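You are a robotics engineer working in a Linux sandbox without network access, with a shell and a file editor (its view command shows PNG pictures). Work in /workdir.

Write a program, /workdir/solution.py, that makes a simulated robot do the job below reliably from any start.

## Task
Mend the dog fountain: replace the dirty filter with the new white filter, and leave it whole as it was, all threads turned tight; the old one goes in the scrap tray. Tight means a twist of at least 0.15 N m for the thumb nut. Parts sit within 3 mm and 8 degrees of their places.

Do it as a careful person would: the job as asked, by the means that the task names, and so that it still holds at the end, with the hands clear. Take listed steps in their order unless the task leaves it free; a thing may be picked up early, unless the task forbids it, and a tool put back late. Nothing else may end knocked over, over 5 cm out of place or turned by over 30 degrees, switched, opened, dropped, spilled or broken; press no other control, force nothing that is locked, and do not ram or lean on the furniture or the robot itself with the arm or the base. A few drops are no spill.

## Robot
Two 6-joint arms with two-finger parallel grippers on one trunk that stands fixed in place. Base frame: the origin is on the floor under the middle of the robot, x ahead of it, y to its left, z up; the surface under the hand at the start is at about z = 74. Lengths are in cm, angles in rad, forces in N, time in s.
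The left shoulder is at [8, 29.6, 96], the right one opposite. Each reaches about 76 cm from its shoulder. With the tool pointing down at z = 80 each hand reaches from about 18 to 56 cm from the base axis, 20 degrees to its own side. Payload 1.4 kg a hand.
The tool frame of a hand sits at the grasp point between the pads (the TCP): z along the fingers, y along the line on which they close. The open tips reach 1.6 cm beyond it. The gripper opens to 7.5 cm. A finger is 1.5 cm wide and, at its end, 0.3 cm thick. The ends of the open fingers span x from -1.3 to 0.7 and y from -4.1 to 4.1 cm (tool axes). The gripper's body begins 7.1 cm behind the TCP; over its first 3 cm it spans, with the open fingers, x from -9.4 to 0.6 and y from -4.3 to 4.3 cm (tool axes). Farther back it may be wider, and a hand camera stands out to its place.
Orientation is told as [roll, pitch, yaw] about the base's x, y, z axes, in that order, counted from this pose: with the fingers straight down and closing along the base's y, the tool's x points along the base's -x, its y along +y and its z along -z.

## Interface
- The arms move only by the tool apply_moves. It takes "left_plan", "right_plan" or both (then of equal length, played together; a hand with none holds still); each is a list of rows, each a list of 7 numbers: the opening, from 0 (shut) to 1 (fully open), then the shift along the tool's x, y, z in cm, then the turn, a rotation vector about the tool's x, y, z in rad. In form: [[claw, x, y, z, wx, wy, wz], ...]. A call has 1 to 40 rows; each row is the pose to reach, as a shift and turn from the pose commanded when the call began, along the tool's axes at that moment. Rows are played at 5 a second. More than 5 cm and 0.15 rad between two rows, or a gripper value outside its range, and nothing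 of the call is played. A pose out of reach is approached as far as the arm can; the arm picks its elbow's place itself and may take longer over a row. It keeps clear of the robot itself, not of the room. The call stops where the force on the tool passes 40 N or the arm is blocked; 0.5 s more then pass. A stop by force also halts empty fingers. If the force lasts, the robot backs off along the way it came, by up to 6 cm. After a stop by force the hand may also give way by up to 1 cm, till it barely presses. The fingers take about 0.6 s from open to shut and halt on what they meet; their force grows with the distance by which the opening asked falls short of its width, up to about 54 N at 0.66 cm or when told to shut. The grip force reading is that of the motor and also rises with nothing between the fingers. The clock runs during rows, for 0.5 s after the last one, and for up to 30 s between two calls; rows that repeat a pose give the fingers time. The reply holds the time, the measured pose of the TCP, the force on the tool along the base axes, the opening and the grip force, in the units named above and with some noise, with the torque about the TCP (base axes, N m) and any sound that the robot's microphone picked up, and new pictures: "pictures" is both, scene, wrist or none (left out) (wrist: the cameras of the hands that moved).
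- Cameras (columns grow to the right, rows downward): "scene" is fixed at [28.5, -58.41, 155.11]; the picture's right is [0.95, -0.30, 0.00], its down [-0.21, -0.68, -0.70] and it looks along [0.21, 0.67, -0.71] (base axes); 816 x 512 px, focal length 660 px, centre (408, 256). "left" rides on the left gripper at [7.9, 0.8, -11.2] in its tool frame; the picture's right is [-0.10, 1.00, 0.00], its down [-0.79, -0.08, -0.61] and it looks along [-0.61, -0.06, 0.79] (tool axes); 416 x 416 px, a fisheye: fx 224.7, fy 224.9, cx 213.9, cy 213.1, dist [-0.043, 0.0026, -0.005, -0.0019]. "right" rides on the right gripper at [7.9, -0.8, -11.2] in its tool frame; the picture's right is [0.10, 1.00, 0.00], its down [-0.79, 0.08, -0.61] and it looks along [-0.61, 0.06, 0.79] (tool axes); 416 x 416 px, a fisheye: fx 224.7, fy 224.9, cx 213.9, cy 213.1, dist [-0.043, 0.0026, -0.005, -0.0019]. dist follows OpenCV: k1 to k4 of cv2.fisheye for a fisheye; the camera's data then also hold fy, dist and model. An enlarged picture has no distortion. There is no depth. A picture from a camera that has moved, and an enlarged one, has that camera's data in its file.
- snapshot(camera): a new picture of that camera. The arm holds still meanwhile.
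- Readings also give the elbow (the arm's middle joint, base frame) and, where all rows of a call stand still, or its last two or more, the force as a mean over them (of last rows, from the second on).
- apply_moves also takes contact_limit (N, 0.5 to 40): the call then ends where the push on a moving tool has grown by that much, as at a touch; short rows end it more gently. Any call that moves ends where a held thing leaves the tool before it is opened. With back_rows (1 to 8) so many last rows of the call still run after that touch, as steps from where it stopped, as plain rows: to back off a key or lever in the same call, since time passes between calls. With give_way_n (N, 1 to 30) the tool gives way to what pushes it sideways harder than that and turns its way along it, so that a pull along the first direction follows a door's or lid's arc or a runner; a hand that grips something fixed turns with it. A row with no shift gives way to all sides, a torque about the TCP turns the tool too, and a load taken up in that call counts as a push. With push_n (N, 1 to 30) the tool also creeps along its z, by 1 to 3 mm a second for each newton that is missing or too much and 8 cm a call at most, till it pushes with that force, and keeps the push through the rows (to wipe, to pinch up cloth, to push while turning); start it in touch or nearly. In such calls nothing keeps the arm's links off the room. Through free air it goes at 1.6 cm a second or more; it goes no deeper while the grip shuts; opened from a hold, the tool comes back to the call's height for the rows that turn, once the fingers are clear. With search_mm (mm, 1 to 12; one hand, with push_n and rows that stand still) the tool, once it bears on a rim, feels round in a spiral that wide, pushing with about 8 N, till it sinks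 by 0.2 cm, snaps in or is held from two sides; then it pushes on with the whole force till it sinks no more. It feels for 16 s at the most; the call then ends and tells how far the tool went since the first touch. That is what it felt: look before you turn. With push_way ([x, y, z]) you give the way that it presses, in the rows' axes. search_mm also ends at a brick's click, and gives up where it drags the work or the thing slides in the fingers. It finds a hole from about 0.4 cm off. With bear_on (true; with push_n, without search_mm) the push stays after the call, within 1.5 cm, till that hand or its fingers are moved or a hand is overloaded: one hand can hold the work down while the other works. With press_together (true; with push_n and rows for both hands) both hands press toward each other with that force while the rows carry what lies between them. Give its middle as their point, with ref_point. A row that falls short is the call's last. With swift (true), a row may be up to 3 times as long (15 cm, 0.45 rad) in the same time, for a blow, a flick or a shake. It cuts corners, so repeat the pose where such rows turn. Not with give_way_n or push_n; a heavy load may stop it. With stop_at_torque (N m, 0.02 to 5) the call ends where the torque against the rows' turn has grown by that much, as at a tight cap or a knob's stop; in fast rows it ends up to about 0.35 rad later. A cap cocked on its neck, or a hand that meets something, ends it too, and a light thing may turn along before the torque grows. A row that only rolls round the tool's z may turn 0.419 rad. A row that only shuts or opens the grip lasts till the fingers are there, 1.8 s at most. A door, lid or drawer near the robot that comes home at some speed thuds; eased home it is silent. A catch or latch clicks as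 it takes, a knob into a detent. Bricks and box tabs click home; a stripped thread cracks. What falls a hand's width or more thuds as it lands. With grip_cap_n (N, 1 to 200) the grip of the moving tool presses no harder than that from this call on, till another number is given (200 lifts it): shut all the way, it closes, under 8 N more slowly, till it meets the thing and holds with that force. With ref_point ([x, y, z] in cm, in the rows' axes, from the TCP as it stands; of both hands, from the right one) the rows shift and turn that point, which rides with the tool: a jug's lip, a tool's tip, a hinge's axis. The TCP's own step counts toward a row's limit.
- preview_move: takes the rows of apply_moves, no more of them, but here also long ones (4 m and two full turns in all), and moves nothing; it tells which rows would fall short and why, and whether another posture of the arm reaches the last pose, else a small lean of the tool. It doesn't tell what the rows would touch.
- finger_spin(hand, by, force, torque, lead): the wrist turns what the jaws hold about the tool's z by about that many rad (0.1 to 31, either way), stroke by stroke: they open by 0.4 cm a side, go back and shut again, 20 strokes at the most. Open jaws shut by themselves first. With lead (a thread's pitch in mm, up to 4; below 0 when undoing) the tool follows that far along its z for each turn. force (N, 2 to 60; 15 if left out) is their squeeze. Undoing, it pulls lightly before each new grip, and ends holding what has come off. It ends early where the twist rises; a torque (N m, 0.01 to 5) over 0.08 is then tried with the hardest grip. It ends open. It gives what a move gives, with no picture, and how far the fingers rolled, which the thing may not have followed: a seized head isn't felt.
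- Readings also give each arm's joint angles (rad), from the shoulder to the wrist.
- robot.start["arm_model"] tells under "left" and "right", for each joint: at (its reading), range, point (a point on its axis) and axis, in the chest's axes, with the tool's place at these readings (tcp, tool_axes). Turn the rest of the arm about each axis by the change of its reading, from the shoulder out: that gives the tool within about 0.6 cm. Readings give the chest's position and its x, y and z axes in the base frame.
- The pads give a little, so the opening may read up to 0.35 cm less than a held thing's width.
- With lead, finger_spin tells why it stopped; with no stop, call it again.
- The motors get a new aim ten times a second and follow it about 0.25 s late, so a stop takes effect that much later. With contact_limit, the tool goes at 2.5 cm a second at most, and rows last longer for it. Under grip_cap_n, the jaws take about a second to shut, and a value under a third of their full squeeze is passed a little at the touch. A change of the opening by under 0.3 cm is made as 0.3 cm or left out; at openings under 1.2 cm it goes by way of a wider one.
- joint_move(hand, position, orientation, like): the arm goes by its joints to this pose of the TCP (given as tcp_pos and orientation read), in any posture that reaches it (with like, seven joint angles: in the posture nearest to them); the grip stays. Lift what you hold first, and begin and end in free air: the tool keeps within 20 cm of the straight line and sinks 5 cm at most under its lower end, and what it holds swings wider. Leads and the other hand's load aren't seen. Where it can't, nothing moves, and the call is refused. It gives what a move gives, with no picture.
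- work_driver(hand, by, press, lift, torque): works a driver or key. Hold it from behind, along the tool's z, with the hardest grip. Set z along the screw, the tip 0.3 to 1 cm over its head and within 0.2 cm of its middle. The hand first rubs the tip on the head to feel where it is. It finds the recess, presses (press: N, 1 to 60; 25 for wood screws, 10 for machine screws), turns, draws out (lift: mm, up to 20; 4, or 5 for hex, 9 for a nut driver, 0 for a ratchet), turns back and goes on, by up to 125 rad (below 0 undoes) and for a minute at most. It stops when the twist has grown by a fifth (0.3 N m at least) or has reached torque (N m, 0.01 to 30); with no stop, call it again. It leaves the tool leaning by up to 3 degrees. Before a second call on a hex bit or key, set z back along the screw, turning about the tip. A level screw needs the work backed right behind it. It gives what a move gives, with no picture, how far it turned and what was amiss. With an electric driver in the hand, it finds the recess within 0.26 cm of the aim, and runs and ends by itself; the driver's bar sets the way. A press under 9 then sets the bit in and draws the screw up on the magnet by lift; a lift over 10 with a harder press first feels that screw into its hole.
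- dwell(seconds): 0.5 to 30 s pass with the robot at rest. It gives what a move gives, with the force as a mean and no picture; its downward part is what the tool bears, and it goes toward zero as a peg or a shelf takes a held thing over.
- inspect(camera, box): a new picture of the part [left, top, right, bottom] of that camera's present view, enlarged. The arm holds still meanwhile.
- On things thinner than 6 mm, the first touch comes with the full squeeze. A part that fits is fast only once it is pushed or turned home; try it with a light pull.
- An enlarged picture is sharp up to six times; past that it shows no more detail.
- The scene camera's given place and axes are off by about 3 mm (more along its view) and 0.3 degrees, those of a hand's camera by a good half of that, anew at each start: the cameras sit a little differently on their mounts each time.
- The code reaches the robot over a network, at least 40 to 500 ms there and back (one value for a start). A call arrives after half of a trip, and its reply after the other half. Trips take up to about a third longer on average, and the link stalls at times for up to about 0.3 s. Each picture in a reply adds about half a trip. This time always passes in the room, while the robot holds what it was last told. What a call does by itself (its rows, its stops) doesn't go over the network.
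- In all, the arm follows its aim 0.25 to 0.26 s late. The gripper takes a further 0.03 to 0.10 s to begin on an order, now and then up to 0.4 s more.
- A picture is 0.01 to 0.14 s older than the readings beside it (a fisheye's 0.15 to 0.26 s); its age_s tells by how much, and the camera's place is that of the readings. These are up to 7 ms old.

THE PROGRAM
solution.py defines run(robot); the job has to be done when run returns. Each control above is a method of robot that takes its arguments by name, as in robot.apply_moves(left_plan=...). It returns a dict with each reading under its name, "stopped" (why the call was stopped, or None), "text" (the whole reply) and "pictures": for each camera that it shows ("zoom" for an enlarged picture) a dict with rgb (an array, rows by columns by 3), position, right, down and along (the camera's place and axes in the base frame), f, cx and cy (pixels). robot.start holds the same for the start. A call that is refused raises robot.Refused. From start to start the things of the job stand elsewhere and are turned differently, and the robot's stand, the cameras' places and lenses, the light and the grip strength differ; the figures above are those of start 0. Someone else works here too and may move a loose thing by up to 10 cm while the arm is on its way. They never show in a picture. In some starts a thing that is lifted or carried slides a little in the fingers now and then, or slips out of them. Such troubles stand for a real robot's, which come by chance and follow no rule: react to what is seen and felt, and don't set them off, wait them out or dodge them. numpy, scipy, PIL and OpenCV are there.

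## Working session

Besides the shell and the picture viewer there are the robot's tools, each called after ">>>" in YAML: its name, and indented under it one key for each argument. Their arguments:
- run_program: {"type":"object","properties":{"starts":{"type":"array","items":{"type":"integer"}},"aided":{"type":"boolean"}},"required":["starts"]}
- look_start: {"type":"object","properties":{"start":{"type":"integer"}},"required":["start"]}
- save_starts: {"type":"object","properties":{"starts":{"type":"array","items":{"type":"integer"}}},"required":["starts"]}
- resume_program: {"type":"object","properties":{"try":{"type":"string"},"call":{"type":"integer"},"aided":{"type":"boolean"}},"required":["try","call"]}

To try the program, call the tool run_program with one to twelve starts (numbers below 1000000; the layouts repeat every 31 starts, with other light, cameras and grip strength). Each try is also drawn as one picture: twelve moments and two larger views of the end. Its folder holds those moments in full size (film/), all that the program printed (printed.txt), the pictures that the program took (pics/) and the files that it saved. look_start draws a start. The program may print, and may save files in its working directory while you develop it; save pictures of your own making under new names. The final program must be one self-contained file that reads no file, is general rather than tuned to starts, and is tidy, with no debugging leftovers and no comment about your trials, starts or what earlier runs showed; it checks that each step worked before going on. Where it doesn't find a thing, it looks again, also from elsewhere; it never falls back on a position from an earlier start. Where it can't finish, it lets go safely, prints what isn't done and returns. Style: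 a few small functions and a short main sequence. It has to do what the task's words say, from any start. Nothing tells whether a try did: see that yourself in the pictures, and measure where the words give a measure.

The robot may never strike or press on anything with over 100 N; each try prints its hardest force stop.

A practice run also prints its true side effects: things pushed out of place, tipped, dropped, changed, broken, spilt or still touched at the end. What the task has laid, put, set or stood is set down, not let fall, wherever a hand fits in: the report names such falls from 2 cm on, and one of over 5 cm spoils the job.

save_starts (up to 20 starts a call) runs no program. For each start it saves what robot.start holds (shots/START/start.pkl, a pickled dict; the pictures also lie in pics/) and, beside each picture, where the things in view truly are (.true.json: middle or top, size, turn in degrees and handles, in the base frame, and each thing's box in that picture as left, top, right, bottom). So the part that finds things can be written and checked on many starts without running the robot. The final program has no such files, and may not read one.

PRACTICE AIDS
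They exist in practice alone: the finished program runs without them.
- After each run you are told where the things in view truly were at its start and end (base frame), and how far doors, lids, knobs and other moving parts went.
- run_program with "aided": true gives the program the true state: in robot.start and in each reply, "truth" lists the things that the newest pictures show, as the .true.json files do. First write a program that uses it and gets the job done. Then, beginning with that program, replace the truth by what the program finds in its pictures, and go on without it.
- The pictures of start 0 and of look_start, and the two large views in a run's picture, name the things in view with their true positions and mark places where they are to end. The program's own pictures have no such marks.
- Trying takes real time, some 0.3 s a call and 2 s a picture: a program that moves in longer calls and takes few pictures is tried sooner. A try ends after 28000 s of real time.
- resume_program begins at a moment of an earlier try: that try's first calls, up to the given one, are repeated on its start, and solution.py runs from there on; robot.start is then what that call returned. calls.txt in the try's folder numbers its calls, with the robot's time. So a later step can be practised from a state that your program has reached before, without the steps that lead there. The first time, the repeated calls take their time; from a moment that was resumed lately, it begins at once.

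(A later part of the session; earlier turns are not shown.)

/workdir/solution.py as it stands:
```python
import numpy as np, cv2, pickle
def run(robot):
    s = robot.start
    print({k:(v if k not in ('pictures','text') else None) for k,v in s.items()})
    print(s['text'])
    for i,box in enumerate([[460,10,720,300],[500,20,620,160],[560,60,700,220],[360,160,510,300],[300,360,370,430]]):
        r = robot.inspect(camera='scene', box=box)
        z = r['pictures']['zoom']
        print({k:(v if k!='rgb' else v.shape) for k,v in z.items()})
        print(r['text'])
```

```bash
cd /workdir; cat > tmp/kin.py <<'EOF'
import pickle, numpy as np
from scipy.spatial.transform import Rotation as Rot
from scipy.optimize import least_squares
d=pickle.load(open('/workdir/shots/0/start.pkl','rb'))
R0=np.diag([-1.,1,-1])
def fk(hand,q,m=None):
    m=m or d['arm_model'][hand]
    p=np.array(m['tcp']); R=np.array(m['tool_axes']).T
    for j in (6,5,4,3,1,0):
        a=np.array(m['axis'][j]); a=a/np.linalg.norm(a); r=Rot.from_rotvec(a*(q[j]-m['at'][j])).as_matrix(); c=np.array(m['point'][j])
        p=c+r@(p-c); R=r@R
    return p+[0,0,96],R
J=[0,1,3,4,5,6]
def ik(hand,p,R,q0=None):
    m=d['arm_model'][hand]; rg=np.array(m['range'])[J]
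    q=np.array(m['at'] if q0 is None else q0,float)
    def f(x):
        q[J]=x; pp,RR=fk(hand,q); return np.r_[pp-p,30*Rot.from_matrix(RR@R.T).as_rotvec()]
    s=least_squares(f,np.clip(q[J],rg[:,0]+1e-3,rg[:,1]-1e-3),bounds=(rg[:,0],rg[:,1]))
    q[J]=s.x
    return q,np.linalg.norm(s.fun)
if __name__=='__main__':
    np.set_printoptions(precision=2,suppress=True)
    for z in (76,80,83,86,90,95,100):
        out=[]
        for tilt in (0,10,20,30,45):
          for yaw in ((0,45,90,115) if tilt==0 else (0,)):
            R=Rot.from_euler('xyz',[0,-tilt,yaw],degrees=True).as_matrix()@R0
            rs=[r for r in np.arange(44,72,0.5) if ik('left',np.array([6+r,30,z]),R)[1]<0.05]
            out.append((tilt,yaw,max(rs) if rs else None))
        print(z,[(a,b,float(c) if c else c) for a,b,c in out])
EOF
time python3 tmp/kin.py
```

```text
76 [(0, 0, 49.0), (0, 45, 50.0), (0, 90, 53.0), (0, 115, 55.0), (10, 0, 53.0), (20, 0, 57.5), (30, 0, 61.5), (45, 0, 67.5)]
80 [(0, 0, 48.5), (0, 45, 49.5), (0, 90, 52.5), (0, 115, 54.5), (10, 0, 52.5), (20, 0, 57.0), (30, 0, 61.0), (45, 0, 67.0)]
83 [(0, 0, 48.0), (0, 45, 49.0), (0, 90, 52.0), (0, 115, 54.0), (10, 0, 52.0), (20, 0, 56.5), (30, 0, 60.5), (45, 0, 67.0)]
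86 [(0, 0, 47.0), (0, 45, 48.0), (0, 90, 51.0), (0, 115, 53.0), (10, 0, 51.0), (20, 0, 55.5), (30, 0, 60.0), (45, 0, 66.5)]
90 [(0, 0, 45.0), (0, 45, 46.5), (0, 90, 49.5), (0, 115, 51.5), (10, 0, 50.0), (20, 0, 54.5), (30, 0, 59.0), (45, 0, 65.5)]
95 [(0, 0, None), (0, 45, None), (0, 90, 45.5), (0, 115, 47.5), (10, 0, 47.5), (20, 0, 52.0), (30, 0, 56.5), (45, 0, 63.5)]
100 [(0, 0, None), (0, 45, None), (0, 90, None), (0, 115, None), (10, 0, None), (20, 0, 49.0), (30, 0, 54.0), (45, 0, 61.5)]
real	0m44.584s
user	0m44.615s
sys	0m0.068s
```

```bash
cd /workdir; cat > tmp/lib0.py <<'EOF'
import numpy as np, cv2, pickle
from scipy.spatial.transform import Rotation as Rot
np.set_printoptions(precision=2,suppress=True,linewidth=200)
R0=np.diag([-1.,1,-1])
BASE={'left':np.array([6.,30]),'right':np.array([6.,-30])}
def ori(yaw,tilt=0):
    return Rot.from_euler('xyz',[0,-np.radians(tilt),yaw]).as_matrix()@R0
class Arm:
    def __init__(s,robot,hand):
        s.robot=robot; s.hand=hand; s.r=robot.start; s.claw=min(1,s.r[hand+'_grip_width']/7.5)
        if s.r[hand+'_gripper_force']>3: s.claw=0
    @property
    def p(s): return np.array(s.r[s.hand+'_tcp_pos'])
    @property
    def R(s): return Rot.from_euler('xyz',s.r[s.hand+'_orientation']).as_matrix()@R0
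    def log(s,tag=''):
        r=s.r;h=s.hand
        keys=('time','left_','right_','chest')
        extra=[l for l in r['text'].split('\n') if not l.startswith(keys)]
        print(tag,'t%.1f'%r['time'],s.p,np.degrees(r[h+'_orientation']).round(1),'F',r[h+'_ft_force'],'T',r[h+'_torque'],'w',r[h+'_grip_width'],r[h+'_gripper_force'],r['stopped'] or '',extra or '')
    def rows(s,rows,tag='',**k):
        s.r=s.robot.apply_moves(**{s.hand+'_plan':[[float(x) for x in r] for r in rows]},**k); s.claw=rows[-1][0]; s.log(tag); return s.r
    def rel(s,dp,R=None,step=2.5,hold=1,claw=None,tag='',**k):
        sh=s.R.T@np.array(dp,float); w=np.zeros(3) if R is None else Rot.from_matrix(s.R.T@R).as_rotvec()
        n=int(max(1,np.ceil(np.linalg.norm(sh)/step),np.ceil(np.linalg.norm(w)/0.12)))
        c=s.claw if claw is None else claw
        return s.rows([[c,*(sh*min(1,i/n)),*(w*min(1,i/n))] for i in range(1,n+1+hold)],tag,**k)
    def go(s,p,R=None,it=1,**k):
        for i in range(it): s.rel(np.array(p)-s.p,R,**k)
    def grip(s,c,tag='grip',**k): return s.rows([[c,0,0,0,0,0,0]]*3,tag,**k)
    def zoom(s,box):
        return s.robot.inspect(camera=s.hand,box=box)['pictures']['zoom']
def truth(r,name=None):
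    T={t['name']:t for t in r.get('truth',[])}
    return T if name is None else T[name]
def show(r,names=('fountain','filter','nut','steel')):
    for n,t in truth(r).items():
        if any(k in n for k in names): print('   ',n,{k:v for k,v in t.items() if k!='name'})
EOF
cat > tmp/e1.py <<'EOF'
def run(robot):
    L=Arm(robot,'left')
    c=np.array(truth(robot.start,'fountain tub')['centre'][:2])
    d=c-BASE['left']; yaw=np.arctan2(d[1],d[0]); R=ori(yaw)
    L.go([*c,95],R,it=3,tag='above')
    r=robot.snapshot(camera='left'); L.zoom([130,130,300,300])
    L.go([*c,90],R,it=3,tag='near')
    r=robot.snapshot(camera='left'); L.zoom([130,130,300,300])
    robot.inspect(camera='scene',box=[340,280,560,420])
    for dx in (0.1,0.1,0.1,0.1,0.1,-0.1,-0.1,-0.1,-0.1,-0.1,-0.1,-0.1): L.rel([dx,0,0],tag='dx%.1f'%dx)
    for dx in (0.1,0.1,0.1,0.1,0.1,-0.1,-0.1,-0.1,-0.1,-0.1,-0.1,-0.1): L.rel([0,dx,0],tag='dy%.1f'%dx)
    for dx in (0.1,0.1,0.1,0.1,0.1,-0.1,-0.1,-0.1,-0.1,-0.1,-0.1,-0.1): L.rel([0,0,dx],tag='dz%.1f'%dx)
    L.grip(0); robot.snapshot(camera='left'); L.zoom([150,150,280,280]);robot.inspect(camera='scene',box=[340,280,560,420])
    L.grip(0.5); L.zoom([130,130,300,300])
EOF
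cat tmp/lib0.py tmp/e1.py > solution.py
```

```text
(no output)
```

>>> run_program:
  starts: [19]
  aided: true

```text
start 19: the program ran to its end; ended at 59 s after 53 calls; force stops 0; side effects: none; picture: runs/004_start19/film.png
truly, at the start (base frame, cm): fountain tub middle [45.8, 20.4, 80.3], turned -92.0 degrees; white filter middle [44.6, 3.7, 75.5], turned -58.0 degrees; steel drinking tray middle [45.8, 20.4, 82.7], turned -92.0 degrees; fountain spout middle [45.8, 20.4, 86.1], turned -92.0 degrees; scrap top [46.7, -20.6, 74.4], turned -107.0 degrees; china owl middle [48.5, -6.0, 78.6], turned -79.0 degrees; scrap tray middle [46.7, -20.6, 75.5], turned -107.0 degrees; china duck middle [36.5, 51.9, 77.6], turned -86.0 degrees
truly, at the end (base frame, cm): fountain tub middle [45.8, 20.4, 80.3], turned -92.0 degrees; white filter middle [44.6, 3.7, 75.5], turned -58.0 degrees; steel drinking tray middle [45.8, 20.4, 82.7], turned -92.0 degrees; fountain spout middle [45.8, 20.4, 86.1], turned -92.0 degrees; scrap top [46.7, -20.6, 74.4], turned -107.0 degrees; china owl middle [48.5, -6.0, 78.6], turned -79.0 degrees; fountain leaflet middle [75.7, 8.4, 87.3], turned -102.0 degrees; china duck middle [36.5, 51.9, 77.6], turned -86.0 degrees; scrap tray middle [46.7, -20.6, 75.5], turned -107.0 degrees
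left joints allow a turn about the tool's z of: [2.094, -2.094]"]
dz0.1 t40.3 [46.02 20.06 90.54] [ -0.1  -1.1 -13.7] F [0.6, 0.4, 1.7] T [0.02, -0.05, -0.02] w 7.49 0.2  ["left joints allow a turn about the tool's z of: [2.094, -2.094]"]
dz0.1 t41.5 [45.99 20.05 90.61] [ -0.1  -1.1 -13.7] F [-7.1, 1.9, -0.8] T [0.0, -0.04, -0.02] w 7.49 0.0  ["left joints allow a turn about the tool's z of: [2.094, -2.094]"]
dz0.1 t42.7 [46.05 20.04 90.81] [ -0.1  -1.2 -13.7] F [-3.2, 0.8, -0.7] T [-0.01, -0.01, -0.03] w 7.49 0.0  ["left joints allow a turn about the tool's z of: [2.094, -2.094]"]
dz0.1 t43.9 [46.03 20.05 90.83] [ -0.1  -1.1 -13.7] F [-6.2, 3.2, -1.1] T [-0.01, -0.07, 0.0] w 7.49 0.1  ["left joints allow a turn about the tool's z of: [2.094, -2.094]"]
dz0.1 t45.1 [46.   20.07 90.83] [ -0.1  -1.1 -13.6] F [3.1, -0.7, 0.9] T [-0.03, -0.03, -0.02] w 7.49 0.0  ["left joints allow a turn about the tool's z of: [2.094, -2.094]"]
dz-0.1 t46.3 [45.85 20.16 90.67] [ -0.1  -0.7 -13.6] F [4.2, 0.5, 0.1] T [0.04, 0.0, -0.02] w 7.49 0.0  ["left joints allow a turn about the tool's z of: [2.094, -2.094]"]
dz-0.1 t47.5 [45.86 20.19 90.65] [ -0.1  -0.7 -13.6] F [-1.1, 0.2, 0.5] T [-0.04, 0.01, -0.05] w 7.49 0.1  ["left joints allow a turn about the tool's z of: [2.094, -2.094]"]
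dz-0.1 t48.7 [45.86 20.14 90.63] [ -0.1  -0.7 -13.7] F [-2.2, 0.9, 0.1] T [-0.01, -0.01, -0.04] w 7.49 0.0  ["left joints allow a turn about the tool's z of: [2.094, -2.094]"]
dz-0.1 t49.9 [45.88 20.18 90.6 ] [  0.   -0.7 -13.6] F [-7.2, 1.4, -1.4] T [0.01, -0.01, -0.01] w 7.49 0.0  ["left joints allow a turn about the tool's z of: [2.094, -2.094]"]
dz-0.1 t51.1 [45.86 20.13 90.57] [ -0.1  -0.7 -13.6] F [-0.2, -0.5, 1.2] T [0.03, 0.03, -0.03] w 7.49 0.0  ["left joints allow a turn about the tool's z of: [2.094, -2.094]"]
dz-0.1 t52.3 [45.75 20.22 90.35] [  0.   -0.4 -13.5] F [-5.1, 1.7, -2.1] T [0.02, 0.01, 0.01] w 7.49 0.0  ["left joints allow a turn about the tool's z of: [2.094, -2.094]"]
dz-0.1 t53.5 [45.81 20.16 90.34] [ -0.1  -0.5 -13.6] F [-1.3, 0.8, 0.7] T [0.01, 0.08, -0.04] w 7.49 0.1  ["left joints allow a turn about the tool's z of: [2.094, -2.094]"]
grip t55.3 [45.88 20.13 90.33] [ -0.1  -0.6 -13.7] F [-2.3, 0.7, 0.3] T [0.03, 0.0, -0.01] w 0.0 41.9  ["left joints allow a turn about the tool's z of: [2.094, -2.094]"]
grip t58.0 [45.85 20.15 90.3 ] [ -0.1  -0.5 -13.7] F [1.8, 0.1, 2.4] T [-0.01, 0.04, 0.0] w 3.8 0.1  ["left joints allow a turn about the tool's z of: [2.094, -2.094]"]
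```

```bash
cd /workdir; sed 's/\["left joints allow.*//' runs/004_start19/printed.txt | head -32; ls runs/004_start19/pics | grep -v json
cat > tmp/sheet.py <<'EOF'
import sys, cv2, numpy as np
def sheet(files,out='/workdir/tmp/m.png',h=416,cols=3,label=True):
    ims=[]
    for f in files:
        im=cv2.imread(f) if isinstance(f,str) else f
        im=cv2.resize(im,(int(im.shape[1]*h/im.shape[0]),h),interpolation=cv2.INTER_AREA)
        if label and isinstance(f,str): cv2.putText(im,f.split('/')[-1][:-4],(4,16),0,0.5,(0,0,255),2)
        ims.append(im)
    rows=[np.hstack(ims[i:i+cols]) for i in range(0,len(ims),cols)]
    w=max(r.shape[1] for r in rows)
    cv2.imwrite(out,np.vstack([np.pad(r,((0,0),(0,w-r.shape[1]),(0,0))) for r in rows]))
if __name__=='__main__':
    import glob
    run=glob.glob('/workdir/runs/%03d_*'%int(sys.argv[1]))[0]
    h=int(sys.argv[2]); cols=int(sys.argv[3])
    fs=[]
    for a in sys.argv[4:]:
        if '-' in a:
            lo,hi=map(int,a.split('-')); ks=range(lo,hi+1)
        else: ks=[int(a)]
        for k in ks: fs+=sorted(glob.glob(run+'/pics/%03d_*.png'%k))
    sheet(fs,h=h,cols=cols)
EOF
python3 tmp/sheet.py 4 416 3 1-9
```

```text
above t2.7 [45.97 20.5  94.97] [  0.2  -0.7 -13. ] F [-6.4, 1.2, -1.7] T [0.01, -0.06, 0.04] w 7.49 0.2  
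above t3.9 [45.79 20.47 95.07] [  0.1  -0.1 -13.7] F [-0.6, -0.1, 1.5] T [0.03, -0.06, 0.07] w 7.49 0.0  
above t5.1 [45.87 20.36 94.97] [ -0.1   0.2 -13.7] F [-7.7, 1.9, -2.6] T [0.03, -0.02, 0.03] w 7.49 0.0  
near t7.2 [45.21 20.46 89.69] [ -0.1   1.4 -13.8] F [8.1, -3.1, -0.2] T [0.03, 0.03, -0.01] w 7.49 0.0  
near t8.4 [45.85 20.33 89.98] [  0.   -0.2 -13.7] F [5.3, -0.9, 0.9] T [-0.01, 0.07, 0.04] w 7.49 0.0  
near t9.5 [45.86 20.34 90.  ] [  0.   -0.2 -13.7] F [7.2, -1.9, 0.1] T [0.03, 0.03, 0.0] w 7.49 0.1  
dx0.1 t11.9 [45.89 20.38 90.03] [  0.   -0.3 -13.7] F [-1.3, 1.2, -0.7] T [0.02, 0.03, -0.02] w 7.49 0.0  
dx0.1 t13.1 [46.27 20.29 90.32] [  0.   -1.1 -13.6] F [-6.7, 1.2, -0.2] T [-0.02, -0.06, 0.01] w 7.49 0.0  
dx0.1 t14.2 [46.42 20.3  90.43] [  0.   -1.3 -13.6] F [-7.2, 1.8, -0.9] T [-0.02, -0.03, -0.03] w 7.49 0.1  
dx0.1 t15.4 [46.5  20.29 90.43] [  0.   -1.3 -13.6] F [-6.7, 1.8, -1.5] T [-0.03, -0.03, 0.02] w 7.49 0.1  
dx0.1 t16.6 [46.62 20.24 90.44] [  0.   -1.3 -13.6] F [-7.8, 2.5, -0.4] T [-0.01, -0.02, 0.0] w 7.49 0.0  
dx-0.1 t17.8 [46.56 20.27 90.38] [  0.   -1.2 -13.6] F [2.7, -0.7, 0.8] T [-0.02, -0.03, 0.02] w 7.49 0.1  
dx-0.1 t18.9 [46.32 20.31 90.21] [  0.   -0.7 -13.6] F [4.6, -0.9, 0.5] T [0.02, 0.03, 0.02] w 7.49 0.0  
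dx-0.1 t20.1 [46.16 20.33 90.12] [  0.   -0.4 -13.7] F [7.5, -2.3, -0.2] T [-0.01, 0.07, 0.01] w 7.49 0.0  
dx-0.1 t21.3 [46.07 20.3  90.15] [  0.   -0.3 -13.7] F [6.5, -2.5, 0.4] T [0.03, 0.02, -0.02] w 7.49 0.0  
dx-0.1 t22.4 [45.88 20.3  90.11] [ -0.1  -0.2 -13.8] F [7.2, -1.5, 0.5] T [0.04, 0.05, -0.01] w 7.49 0.0  
dx-0.1 t23.7 [45.76 20.3  90.15] [ -0.1  -0.2 -13.8] F [7.0, -1.7, 1.0] T [0.02, 0.03, -0.01] w 7.49 0.1  
dx-0.1 t24.9 [45.66 20.32 90.16] [ -0.1  -0.2 -13.8] F [7.1, -1.3, 0.4] T [-0.01, 0.03, -0.02] w 7.49 0.1  
dy0.1 t26.1 [45.69 20.4  90.18] [ -0.1  -0.2 -13.7] F [-0.4, 0.9, -2.5] T [0.04, 0.03, 0.05] w 7.49 0.0  
dy0.1 t27.3 [45.71 20.5  90.21] [  0.   -0.2 -13.6] F [5.3, -2.3, -0.3] T [0.0, 0.04, 0.06] w 7.49 0.2  
dy0.1 t28.5 [45.71 20.59 90.18] [  0.   -0.2 -13.5] F [4.7, -2.3, -0.6] T [-0.01, 0.03, 0.06] w 7.49 0.0  
dy0.1 t29.8 [45.73 20.66 90.22] [  0.   -0.2 -13.4] F [3.4, -0.7, 0.2] T [0.04, 0.04, 0.02] w 7.49 0.1  
dy0.1 t30.9 [45.68 20.79 90.11] [  0.   -0.1 -13.3] F [6.1, -2.6, -0.3] T [-0.01, 0.05, 0.0] w 7.49 0.0  
dy-0.1 t32.1 [45.72 20.75 90.16] [  0.   -0.2 -13.4] F [5.6, -1.4, -0.5] T [-0.03, 0.05, 0.03] w 7.49 0.1  
dy-0.1 t33.2 [45.71 20.74 90.19] [  0.   -0.2 -13.4] F [6.9, -2.2, 0.9] T [0.02, 0.06, 0.05] w 7.49 0.1  
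dy-0.1 t34.4 [45.69 20.64 90.17] [  0.   -0.2 -13.6] F [0.8, -0.2, -0.9] T [0.03, 0.01, -0.01] w 7.49 0.0  
dy-0.1 t35.6 [45.75 20.47 90.24] [ -0.1  -0.5 -13.8] F [-2.0, 0.1, -1.3] T [0.0, 0.02, -0.03] w 7.49 0.0  
dy-0.1 t36.8 [45.87 20.43 90.33] [ -0.1  -0.7 -13.7] F [-3.4, 1.4, -1.3] T [0.04, -0.02, 0.01] w 7.49 0.1  
dy-0.1 t38.0 [45.8  20.26 90.32] [  0.   -0.6 -13.7] F [-4.2, 1.8, -1.5] T [-0.01, -0.01, -0.04] w 7.49 0.0  
dy-0.1 t39.1 [45.92 20.13 90.4 ] [ -0.1  -0.9 -13.7] F [-6.2, 2.4, -0.8] T [0.0, -0.05, -0.02] w 7.49 0.1  
dz0.1 t40.3 [46.02 20.06 90.54] [ -0.1  -1.1 -13.7] F [0.6, 0.4, 1.7] T [0.02, -0.05, -0.02] w 7.49 0.2  
dz0.1 t41.5 [45.99 20.05 90.61] [ -0.1  -1.1 -13.7] F [-7.1, 1.9, -0.8] T [0.0, -0.04, -0.02] w 7.49 0.0  
000_left.png
000_right.png
000_scene.png
005_left.png
006_zoom.png
010_left.png
011_zoom.png
013_zoom.png
058_left.png
059_zoom.png
060_zoom.png
063_zoom.png
```

View /workdir/tmp/m.png

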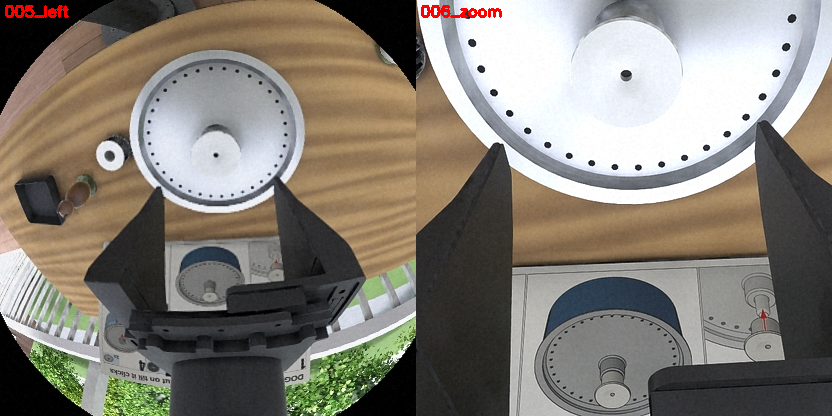

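```bash
cd /workdir; python3 tmp/sheet.py 4 416 3 10 11 58 59 63 60; cat runs/004_start19/pics/011_zoom.json; python3 -c "
import cv2; print(cv2.imread('/workdir/runs/004_start19/pics/011_zoom.png').shape)"
```

```text
{"position": [38.4, 22.99, 101.29], "right": [0.3295, 0.9442, 0.0003], "down": [0.7445, -0.26, 0.6149], "along": [0.5806, -0.2024, -0.7886], "f": 487.3, "cx": 204.7, "cy": 202.5, "age_s": 0.217}(416, 416, 3)
```

View /workdir/tmp/m.png

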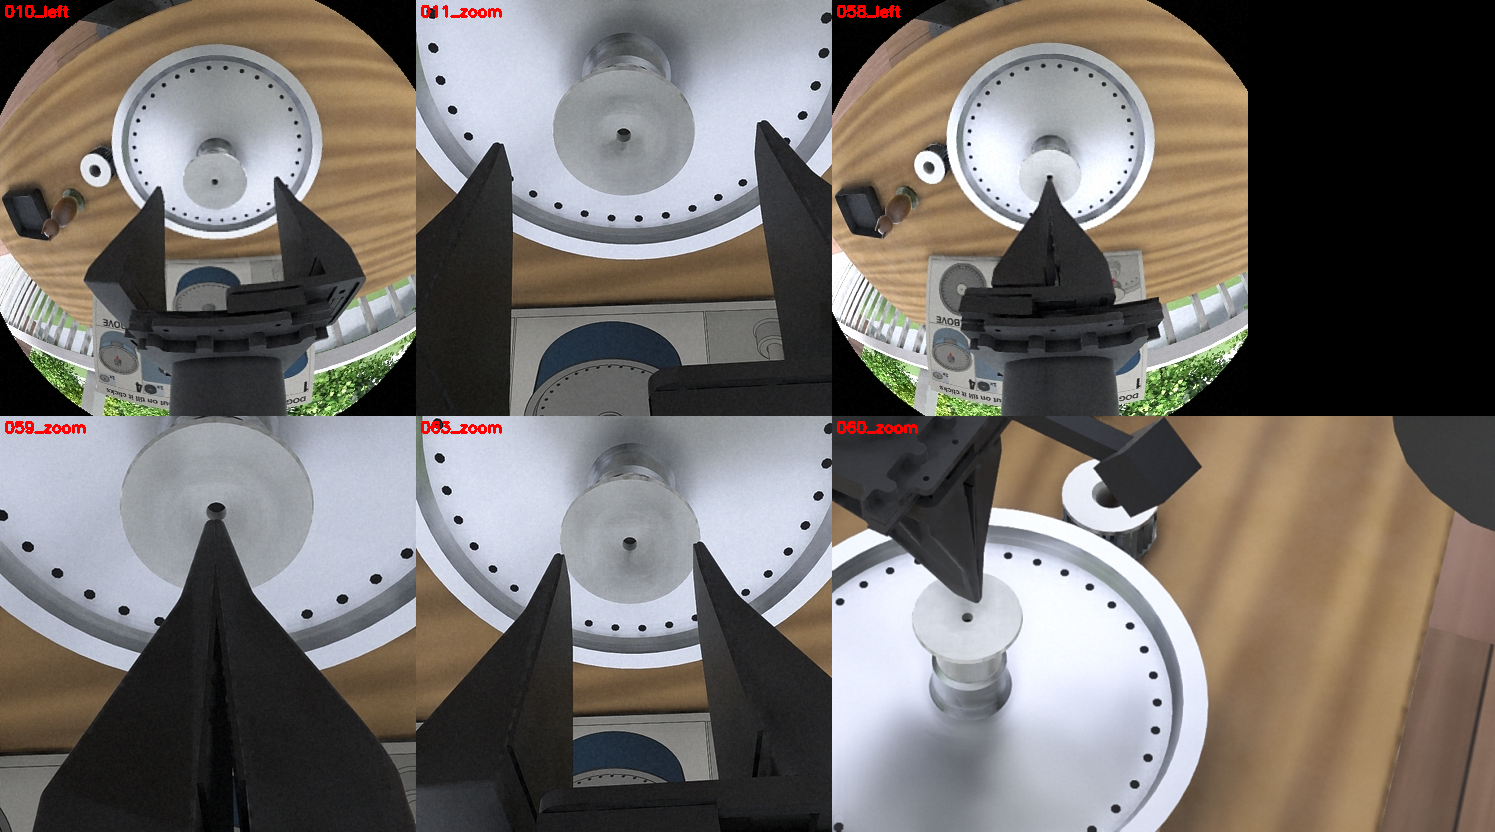

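```bash
cd /workdir; sed -i "s/keys=('time','left_','right_','chest')/keys=('time','left_','right_','chest','left joints allow','right joints allow')/" tmp/lib0.py
cat > tmp/e1.py <<'EOF'
def run(robot):
    L=Arm(robot,'left')
    c=np.array(truth(robot.start,'fountain tub')['centre'][:2])
    d=c-BASE['left']; yaw=np.arctan2(d[1],d[0]); R=ori(yaw)
    SB=[340,280,560,420]
    L.go([*c,92],R,it=2,tag='above')
    L.go([*c,87.3],R,it=3,tag='at')
    L.zoom([130,130,300,300]); robot.inspect(camera='scene',box=SB)
    L.grip(0,pictures='wrist'); show(L.r)
    for i in range(6):
        L.rel([0,0,0.5],R,hold=2,tag='pull',pictures='wrist'); show(L.r)
    robot.inspect(camera='scene',box=SB)
    L.go([*c,95],R,pictures='wrist'); show(L.r)
    robot.inspect(camera='scene',box=SB)
    L.zoom([130,130,300,300])
EOF
cat tmp/lib0.py tmp/e1.py > solution.py
```

```text
(no output)
```

>>> run_program:
  starts: [19]
  aided: true

```text
start 19: the program ran to its end; ended at 23 s after 18 calls; force stops 0; side effects: pf spout is still touched; picture: runs/005_start19/film.png
truly, at the start (base frame, cm): fountain tub middle [45.8, 20.4, 80.3], turned -92.0 degrees; white filter middle [44.6, 3.7, 75.5], turned -58.0 degrees; steel drinking tray middle [45.8, 20.4, 82.7], turned -92.0 degrees; fountain spout middle [45.8, 20.4, 86.1], turned -92.0 degrees; scrap top [46.7, -20.6, 74.4], turned -107.0 degrees; china owl middle [48.5, -6.0, 78.6], turned -79.0 degrees; scrap tray middle [46.7, -20.6, 75.5], turned -107.0 degrees; china duck middle [36.5, 51.9, 77.6], turned -86.0 degrees
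truly, at the end (base frame, cm): fountain tub middle [46.0, 20.8, 87.4], turned -92.0 degrees; white filter middle [44.6, 3.7, 75.5], turned -58.0 degrees; steel drinking tray middle [46.1, 20.7, 89.9], turned -92.0 degrees; fountain spout middle [46.1, 20.6, 93.2], turned -92.0 degrees; scrap top [46.7, -20.6, 74.4], turned -107.0 degrees; china owl middle [48.5, -6.0, 78.6], turned -79.0 degrees; fountain leaflet middle [75.7, 8.4, 87.3], turned -102.0 degrees; scrap tray middle [46.7, -20.6, 75.5], turned -107.0 degrees; china duck middle [36.5, 51.9, 77.6], turned -86.0 degrees
.8, 20.4, 87.4], 'size': [4.6, 4.6, 3.0], 'yaw': -92.0, 'tilt': 1, 'foot_top_z': [85.8, 88.9]}
    fountain leaflet {'centre': [75.7, 8.4, 87.3], 'size': [42.0, 19.3, 26.5], 'yaw': -102.0, 'tilt': 0, 'foot_top_z': [74.0, 100.5]}
pull t17.9 [46.55 20.25 89.13] [  0.1   0.1 -13.5] F [-8.5, 1.9, -8.4] T [0.02, -0.09, 0.0] w 4.36 54.0  
    fountain tub {'centre': [46.7, 20.5, 82.0], 'size': [20.0, 20.0, 12.6], 'yaw': -92.0, 'tilt': 1, 'foot_top_z': [75.6, 88.5]}
    white filter {'centre': [44.6, 3.7, 75.5], 'size': [5.1, 4.8, 3.0], 'yaw': -58.0, 'tilt': 0, 'foot_top_z': [74.0, 77.0]}
    steel drinking tray {'centre': [46.7, 20.5, 84.5], 'size': [20.8, 20.8, 3.5], 'yaw': -92.0, 'tilt': 1, 'foot_top_z': [82.5, 86.4]}
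    fountain spout {'centre': [46.7, 20.4, 87.8], 'size': [4.6, 4.6, 3.0], 'yaw': -92.0, 'tilt': 1, 'foot_top_z': [86.2, 89.3]}
    fountain leaflet {'centre': [75.7, 8.4, 87.3], 'size': [42.0, 19.3, 26.5], 'yaw': -102.0, 'tilt': 0, 'foot_top_z': [74.0, 100.5]}
pull t19.4 [46.62 20.21 89.7 ] [  0.1   0.1 -13.7] F [-7.7, 1.8, -8.3] T [0.02, -0.08, 0.03] w 4.36 53.8  
    fountain tub {'centre': [46.7, 20.5, 82.6], 'size': [20.0, 20.0, 12.6], 'yaw': -92.0, 'tilt': 1, 'foot_top_z': [76.1, 89.1]}
    white filter {'centre': [44.6, 3.7, 75.5], 'size': [5.1, 4.8, 3.0], 'yaw': -58.0, 'tilt': 0, 'foot_top_z': [74.0, 77.0]}
    steel drinking tray {'centre': [46.7, 20.5, 85.0], 'size': [20.8, 20.8, 3.5], 'yaw': -92.0, 'tilt': 1, 'foot_top_z': [83.1, 87.0]}
    fountain spout {'centre': [46.7, 20.4, 88.4], 'size': [4.6, 4.6, 3.0], 'yaw': -92.0, 'tilt': 1, 'foot_top_z': [86.8, 89.9]}
    fountain leaflet {'centre': [75.7, 8.4, 87.3], 'size': [42.0, 19.3, 26.5], 'yaw': -102.0, 'tilt': 0, 'foot_top_z': [74.0, 100.5]}
 t21.5 [46.   20.47 94.58] [  0.1   0.5 -13.5] F [-1.8, -0.1, -11.0] T [0.03, -0.09, 0.01] w 4.36 53.5  
    fountain tub {'centre': [46.0, 20.7, 87.4], 'size': [20.0, 20.0, 12.6], 'yaw': -92.0, 'tilt': 1, 'foot_top_z': [80.8, 94.0]}
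    white filter {'centre': [44.6, 3.7, 75.5], 'size': [5.1, 4.8, 3.0], 'yaw': -58.0, 'tilt': 0, 'foot_top_z': [74.0, 77.0]}
    steel drinking tray {'centre': [46.1, 20.7, 89.8], 'size': [20.8, 20.8, 3.5], 'yaw': -92.0, 'tilt': 1, 'foot_top_z': [87.8, 91.9]}
    fountain spout {'centre': [46.1, 20.6, 93.2], 'size': [4.6, 4.6, 3.0], 'yaw': -92.0, 'tilt': 1, 'foot_top_z': [91.6, 94.7]}
    fountain leaflet {'centre': [75.7, 8.4, 87.3], 'size': [42.0, 19.3, 26.5], 'yaw': -102.0, 'tilt': 0, 'foot_top_z': [74.0, 100.5]}
```

```bash
cd /workdir; cat >> tmp/lib0.py <<'EOF'
def show(r,names=('tub','spout','filter','nut','steel')):
    print('      '+' | '.join('%s %s y%d t%d'%(n.split()[-1] if 'filter' not in n else n.split()[0],t['centre'],t['yaw'],t['tilt']) for n,t in truth(r).items() if any(k in n for k in names)))
EOF
cat > tmp/e1.py <<'EOF'
def run(robot):
    L=Arm(robot,'left'); Rr=Arm(robot,'right')
    c=np.array(truth(robot.start,'fountain tub')['centre'][:2])
    d=c-BASE['left']; yaw=np.arctan2(d[1],d[0]); R=ori(yaw)
    SB=[300,200,620,460]
    L.go([*c,92],R,it=2,tag='above')
    L.go([*c,87.3],R,it=3,tag='at')
    L.grip(0,pictures='wrist'); show(L.r)
    d=c-BASE['right']; u=d/np.linalg.norm(d); RR=ori(np.arctan2(d[1],d[0]),55)
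    Rr.grip(0)
    tip=np.array([*(c-5.5*u),85]); p=tip-1.6*RR[:,2]
    Rr.go(p+[*(-10*u),4],RR,tag='R pre')
    Rr.go(p,RR,it=2,tag='R at',pictures='both')
    Rr.rows([[0,0,0,0,0,0,0]]*15,'press',push_n=20,push_way=list(RR.T@[0,0,-1]),bear_on=True,pictures='both'); show(Rr.r)
    L.r=Rr.r
    for i in range(8):
        L.rel([0,0,0.4],R,hold=2,tag='pull',pictures='scene'); show(L.r); print('      R',L.r['right_tcp_pos'],L.r['right_ft_force'])
    robot.inspect(camera='scene',box=SB)
    L.zoom([130,130,300,300])
EOF
cat tmp/lib0.py tmp/e1.py > solution.py
```

```text
(no output)
```

>>> run_program:
  starts: [19]
  aided: true

```text
start 19: the program ran to its end; ended at 34 s after 21 calls; force stops 1, the hardest at 40 N; side effects: pf tray is still touched; pf spout is still touched; picture: runs/006_start19/film.png
truly, at the start (base frame, cm): fountain tub middle [45.8, 20.4, 80.3], turned -92.0 degrees; white filter middle [44.6, 3.7, 75.5], turned -58.0 degrees; steel drinking tray middle [45.8, 20.4, 82.7], turned -92.0 degrees; fountain spout middle [45.8, 20.4, 86.1], turned -92.0 degrees; scrap top [46.7, -20.6, 74.4], turned -107.0 degrees; china owl middle [48.5, -6.0, 78.6], turned -79.0 degrees; scrap tray middle [46.7, -20.6, 75.5], turned -107.0 degrees; china duck middle [36.5, 51.9, 77.6], turned -86.0 degrees
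truly, at the end (base frame, cm): fountain tub middle [45.9, 20.5, 80.3], turned -92.0 degrees; white filter middle [44.6, 3.7, 75.5], turned -58.0 degrees; steel drinking tray middle [46.0, 20.6, 82.7], turned -91.0 degrees; fountain spout middle [46.0, 20.4, 89.1], turned -91.0 degrees; scrap top [46.7, -20.6, 74.4], turned -107.0 degrees; china owl middle [48.5, -6.0, 78.6], turned -79.0 degrees; fountain leaflet middle [75.7, 8.4, 87.3], turned -102.0 degrees; china duck middle [36.5, 51.9, 77.6], turned -86.0 degrees; scrap tray middle [46.7, -20.6, 75.5], turned -107.0 degrees
5.5] y-58 t0 | tray [46.0, 20.5, 82.7] y-91 t0 | spout [45.9, 20.5, 86.1] y-92 t0
      R [41.98, 15.49, 83.07] [-2.3, -3.7, 0.2]
pull t23.9 [45.8  20.19 87.65] [ -0.1   0.1 -13.7] F [-0.6, 1.8, -2.3] T [-0.04, -0.03, -0.02] w 4.32 54.1  ['heard: pop', 'stops so far: 1, the hardest at 40 N']
      tub [45.9, 20.5, 80.3] y-92 t0 | white [44.6, 3.7, 75.5] y-58 t0 | tray [46.0, 20.6, 82.7] y-91 t0 | spout [45.9, 20.5, 86.5] y-91 t0
      R [41.97, 15.48, 83.06] [-1.3, -2.9, 2.0]
pull t25.4 [45.78 20.18 87.97] [  0.    0.1 -13.6] F [0.2, -0.9, -2.9] T [-0.05, -0.04, -0.03] w 4.32 53.6  ['stops so far: 1, the hardest at 40 N']
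      tub [45.9, 20.5, 80.3] y-92 t0 | white [44.6, 3.7, 75.5] y-58 t0 | tray [46.0, 20.6, 82.7] y-91 t0 | spout [45.9, 20.5, 86.8] y-91 t0
      R [41.97, 15.49, 83.06] [-2.1, -2.4, 2.0]
pull t26.9 [45.78 20.18 88.41] [  0.   -0.1 -13.5] F [0.3, 0.2, -2.7] T [-0.01, -0.03, 0.01] w 4.32 53.6  ['stops so far: 1, the hardest at 40 N']
      tub [45.9, 20.5, 80.3] y-92 t0 | white [44.6, 3.7, 75.5] y-58 t0 | tray [46.0, 20.6, 82.7] y-91 t0 | spout [45.9, 20.5, 87.2] y-91 t0
      R [41.97, 15.49, 83.06] [-1.3, -1.8, 0.8]
pull t28.4 [45.83 20.19 88.76] [  0.   -0.2 -13.4] F [0.7, 0.2, -2.4] T [-0.03, -0.04, -0.03] w 4.32 53.6  ['stops so far: 1, the hardest at 40 N']
      tub [45.9, 20.5, 80.3] y-92 t0 | white [44.6, 3.7, 75.5] y-58 t0 | tray [46.0, 20.6, 82.7] y-91 t0 | spout [46.0, 20.5, 87.6] y-91 t0
      R [41.97, 15.49, 83.06] [-0.7, -2.4, 0.3]
pull t30.0 [45.91 20.08 89.46] [  0.   -0.3 -13.6] F [-4.2, 1.8, -1.8] T [-0.03, -0.06, -0.01] w 4.32 53.4  ['stops so far: 1, the hardest at 40 N']
      tub [45.9, 20.5, 80.3] y-92 t0 | white [44.6, 3.7, 75.5] y-58 t0 | tray [46.0, 20.6, 82.7] y-91 t0 | spout [46.1, 20.5, 88.4] y-91 t1
      R [41.97, 15.49, 83.06] [-0.8, -2.0, 0.7]
pull t31.5 [45.89 20.1  89.8 ] [  0.   -0.2 -13.6] F [-3.2, 2.0, -0.9] T [-0.05, -0.02, -0.01] w 4.32 54.3  ['stops so far: 1, the hardest at 40 N']
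      tub [45.9, 20.5, 80.3] y-92 t0 | white [44.6, 3.7, 75.5] y-58 t0 | tray [46.0, 20.6, 82.7] y-91 t0 | spout [46.0, 20.4, 88.7] y-91 t1
      R [41.97, 15.49, 83.06] [-1.0, -2.3, 1.2]
pull t33.0 [45.81 20.07 90.16] [  0.1   0.  -13.5] F [-3.5, 1.1, -2.1] T [-0.05, -0.01, -0.05] w 4.32 53.3  ['stops so far: 1, the hardest at 40 N']
      tub [45.9, 20.5, 80.3] y-92 t0 | white [44.6, 3.7, 75.5] y-58 t0 | tray [46.0, 20.6, 82.7] y-91 t0 | spout [46.0, 20.4, 89.1] y-91 t1
      R [41.97, 15.49, 83.06] [-1.3, -1.6, 0.7]
```

```bash
cd /workdir; d=$(ls -d runs/* | tail -1); echo $d; cat $d/printed.txt; ls $d/pics | grep png | tr '\n' ' '
```

```text
runs/006_start19
above t2.9 [45.9  20.49 91.92] [  0.3  -0.3 -13. ] F [1.1, -0.8, 0.9] T [0.02, -0.03, 0.04] w 7.49 0.2  
above t4.1 [45.85 20.46 91.95] [  0.   -0.2 -13.6] F [-5.4, 0.8, -1.1] T [0.03, -0.06, 0.07] w 7.49 0.0  
at t5.4 [45.5  20.4  87.69] [  0.    0.4 -13.8] F [0.3, -0.4, 2.4] T [0.03, 0.03, 0.02] w 7.49 0.0  
at t6.6 [45.77 20.41 87.13] [  0.    0.3 -13.6] F [-6.6, 2.0, 0.0] T [0.06, 0.05, 0.04] w 7.49 0.0  
at t7.8 [45.83 20.36 87.23] [  0.    0.2 -13.6] F [-5.1, 0.8, -1.2] T [0.02, 0.02, 0.02] w 7.49 0.1  
grip t9.4 [45.78 20.21 87.16] [ -0.4   0.2 -13.6] F [1.5, -0.7, 0.1] T [0.02, 0.04, 0.06] w 4.32 53.9  
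      tub [45.8, 20.4, 80.3] y-92 t0 | white [44.6, 3.7, 75.5] y-58 t0 | tray [45.8, 20.4, 82.7] y-92 t0 | spout [45.8, 20.4, 86.1] y-92 t0
grip t11.3 [ 27.09  -3.83 100.48] [ 0.4 -0.2  0.5] F [-0.2, 0.3, -0.5] T [-0.01, -0.01, -0.03] w 0.0 39.2  
R pre t14.6 [35.19  7.03 90.01] [  0.4 -54.4  50.9] F [-0.4, 1.2, 3.0] T [-0.05, 0.07, -0.06] w 0.0 39.2  
R at t16.5 [41.88 15.31 86.19] [ -0.2 -56.4  52. ] F [-4.7, -4.8, 1.2] T [0.03, -0.01, -0.05] w 0.0 39.4  
R at t18.0 [41.65 15.17 85.99] [ -0.3 -55.2  52.1] F [-3.8, -4.5, 0.5] T [0.06, -0.04, -0.02] w 0.0 39.2  
press t20.8 [41.99 15.48 83.06] [ -0.6 -57.   52.3] F [-1.9, -2.0, 0.4] T [0.02, -0.04, -0.01] w 0.0 0.0 stopped in row 9 (right hand): the force on the tool passed its limit at 40 N (the readings are from after the stop); the commanded pose is now the measured one ['stops so far: 1, the hardest at 40 N', 'stopped in row 9 (right hand): the force on the tool passed its limit at 40 N (the readings are from after the stop); the commanded pose is now the measured one']
      tub [45.9, 20.5, 80.3] y-92 t0 | white [44.6, 3.7, 75.5] y-58 t0 | tray [46.0, 20.5, 82.7] y-91 t0 | spout [45.9, 20.5, 86.1] y-92 t0
pull t22.4 [45.75 20.15 87.19] [ -0.3   0.1 -13.8] F [-4.8, 0.2, -6.0] T [-0.06, -0.04, 0.01] w 4.32 53.9  ['stops so far: 1, the hardest at 40 N']
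      tub [45.9, 20.5, 80.3] y-92 t0 | white [44.6, 3.7, 75.5] y-58 t0 | tray [46.0, 20.5, 82.7] y-91 t0 | spout [45.9, 20.5, 86.1] y-92 t0
      R [41.98, 15.49, 83.07] [-2.3, -3.7, 0.2]
pull t23.9 [45.8  20.19 87.65] [ -0.1   0.1 -13.7] F [-0.6, 1.8, -2.3] T [-0.04, -0.03, -0.02] w 4.32 54.1  ['heard: pop', 'stops so far: 1, the hardest at 40 N']
      tub [45.9, 20.5, 80.3] y-92 t0 | white [44.6, 3.7, 75.5] y-58 t0 | tray [46.0, 20.6, 82.7] y-91 t0 | spout [45.9, 20.5, 86.5] y-91 t0
      R [41.97, 15.48, 83.06] [-1.3, -2.9, 2.0]
pull t25.4 [45.78 20.18 87.97] [  0.    0.1 -13.6] F [0.2, -0.9, -2.9] T [-0.05, -0.04, -0.03] w 4.32 53.6  ['stops so far: 1, the hardest at 40 N']
      tub [45.9, 20.5, 80.3] y-92 t0 | white [44.6, 3.7, 75.5] y-58 t0 | tray [46.0, 20.6, 82.7] y-91 t0 | spout [45.9, 20.5, 86.8] y-91 t0
      R [41.97, 15.49, 83.06] [-2.1, -2.4, 2.0]
pull t26.9 [45.78 20.18 88.41] [  0.   -0.1 -13.5] F [0.3, 0.2, -2.7] T [-0.01, -0.03, 0.01] w 4.32 53.6  ['stops so far: 1, the hardest at 40 N']
      tub [45.9, 20.5, 80.3] y-92 t0 | white [44.6, 3.7, 75.5] y-58 t0 | tray [46.0, 20.6, 82.7] y-91 t0 | spout [45.9, 20.5, 87.2] y-91 t0
      R [41.97, 15.49, 83.06] [-1.3, -1.8, 0.8]
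pull t28.4 [45.83 20.19 88.76] [  0.   -0.2 -13.4] F [0.7, 0.2, -2.4] T [-0.03, -0.04, -0.03] w 4.32 53.6  ['stops so far: 1, the hardest at 40 N']
      tub [45.9, 20.5, 80.3] y-92 t0 | white [44.6, 3.7, 75.5] y-58 t0 | tray [46.0, 20.6, 82.7] y-91 t0 | spout [46.0, 20.5, 87.6] y-91 t0
      R [41.97, 15.49, 83.06] [-0.7, -2.4, 0.3]
pull t30.0 [45.91 20.08 89.46] [  0.   -0.3 -13.6] F [-4.2, 1.8, -1.8] T [-0.03, -0.06, -0.01] w 4.32 53.4  ['stops so far: 1, the hardest at 40 N']
      tub [45.9, 20.5, 80.3] y-92 t0 | white [44.6, 3.7, 75.5] y-58 t0 | tray [46.0, 20.6, 82.7] y-91 t0 | spout [46.1, 20.5, 88.4] y-91 t1
      R [41.97, 15.49, 83.06] [-0.8, -2.0, 0.7]
pull t31.5 [45.89 20.1  89.8 ] [  0.   -0.2 -13.6] F [-3.2, 2.0, -0.9] T [-0.05, -0.02, -0.01] w 4.32 54.3  ['stops so far: 1, the hardest at 40 N']
      tub [45.9, 20.5, 80.3] y-92 t0 | white [44.6, 3.7, 75.5] y-58 t0 | tray [46.0, 20.6, 82.7] y-91 t0 | spout [46.0, 20.4, 88.7] y-91 t1
      R [41.97, 15.49, 83.06] [-1.0, -2.3, 1.2]
pull t33.0 [45.81 20.07 90.16] [  0.1   0.  -13.5] F [-3.5, 1.1, -2.1] T [-0.05, -0.01, -0.05] w 4.32 53.3  ['stops so far: 1, the hardest at 40 N']
      tub [45.9, 20.5, 80.3] y-92 t0 | white [44.6, 3.7, 75.5] y-58 t0 | tray [46.0, 20.6, 82.7] y-91 t0 | spout [46.0, 20.4, 89.1] y-91 t1
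      R [41.97, 15.49, 83.06] [-1.3, -1.6, 0.7]
000_left.png 000_right.png 000_scene.png 007_left.png 011_right.png 011_scene.png 012_right.png 012_scene.png 013_right.png 013_scene.png 014_scene.png 015_scene.png 016_scene.png 017_scene.png 018_scene.png 019_scene.png 020_scene.png 021_scene.png 022_zoom.png 023_zoom.png 
```

```bash
cd /workdir; python3 - <<'EOF'
s=open('tmp/lib0.py').read()
s=s.replace("import numpy as np, cv2, pickle\n","import numpy as np, cv2, pickle, builtins\n_log=open('log.txt','w')\ndef print(*a):\n    builtins.print(*a,file=_log,flush=True)\n")
s=s.replace("'left joints allow'","'stops so far','stopped in','left joints allow'")
open('tmp/lib0.py','w').write(s)
EOF
cat > tmp/e1.py <<'EOF'
def run(robot):
    L=Arm(robot,'left'); Rr=Arm(robot,'right')
    c=np.array([45.95,20.5])
    d=c-BASE['left']; yaw=np.arctan2(d[1],d[0]); R=ori(yaw)
    SB=[300,200,620,460]
    Rr.rel([0,0,5]); Rr.rel([-8,-12,8]); Rr.go([27,-15,100],ori(0))
    L.r=Rr.r
    L.go([*c,94],R,pictures='wrist'); L.zoom([130,100,300,270]); robot.inspect(camera='scene',box=[380,330,480,400])
    L.go([33,33,94],R); L.go([33,33,78],R,it=2); L.rel([0,0,-3],contact_limit=6,tag='down',pictures='wrist'); show(L.r)
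    L.grip(1); L.rel([0,0,8],pictures='wrist'); show(L.r)
    L.go([33,33,93],R); L.go([*c,92],R,it=2,pictures='wrist'); L.zoom([130,100,300,270]); robot.inspect(camera='scene',box=[380,330,480,400])
    L.grip(0.6)
    L.go([*c,84.3],R,it=3); L.zoom([130,100,300,270])
    L.grip(0,pictures='wrist'); show(L.r)
    for i in range(4):
        L.rel([0,0,1.5],R,pictures='wrist'); show(L.r)
    L.rel([0,0,2],R,pictures='both'); show(L.r)
    L.go([55,44,92],ori(0.3,20)); L.go([55,44,80],ori(0.3,20),pictures='both'); show(L.r)
EOF
cat tmp/lib0.py tmp/e1.py > solution.py
```

```text
(no output)
```

>>> resume_program:
  try: "006_start19"
  call: 21
  aided: true

```text
start 19: the program ran to its end; ended at 80 s after 30 calls; force stops 1, the hardest at 40 N; side effects: pf tray is still touched; picture: runs/007_start19/film.png
truly, at the start (base frame, cm): fountain tub middle [45.8, 20.4, 80.3], turned -92.0 degrees; white filter middle [44.6, 3.7, 75.5], turned -58.0 degrees; steel drinking tray middle [45.8, 20.4, 82.7], turned -92.0 degrees; fountain spout middle [45.8, 20.4, 86.1], turned -92.0 degrees; scrap top [46.7, -20.6, 74.4], turned -107.0 degrees; china owl middle [48.5, -6.0, 78.6], turned -79.0 degrees; scrap tray middle [46.7, -20.6, 75.5], turned -107.0 degrees; china duck middle [36.5, 51.9, 77.6], turned -86.0 degrees
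truly, at the end (base frame, cm): fountain tub middle [45.9, 20.5, 80.3], turned -92.0 degrees; white filter middle [44.6, 3.7, 75.5], turned -58.0 degrees; steel drinking tray middle [55.5, 43.9, 78.6], turned -58.0 degrees; thumb nut middle [45.9, 20.5, 81.3], turned -92.0 degrees; fountain spout middle [33.7, 32.3, 75.5], turned -91.0 degrees; dirty filter middle [45.9, 20.5, 79.1], turned -92.0 degrees; scrap top [46.7, -20.6, 74.4], turned -107.0 degrees; china duck middle [36.5, 51.9, 77.6], turned -86.0 degrees; china owl middle [48.5, -6.0, 78.6], turned -79.0 degrees; scrap tray middle [46.7, -20.6, 75.5], turned -107.0 degrees; fountain leaflet middle [75.7, 8.4, 87.3], turned -102.0 degrees
```

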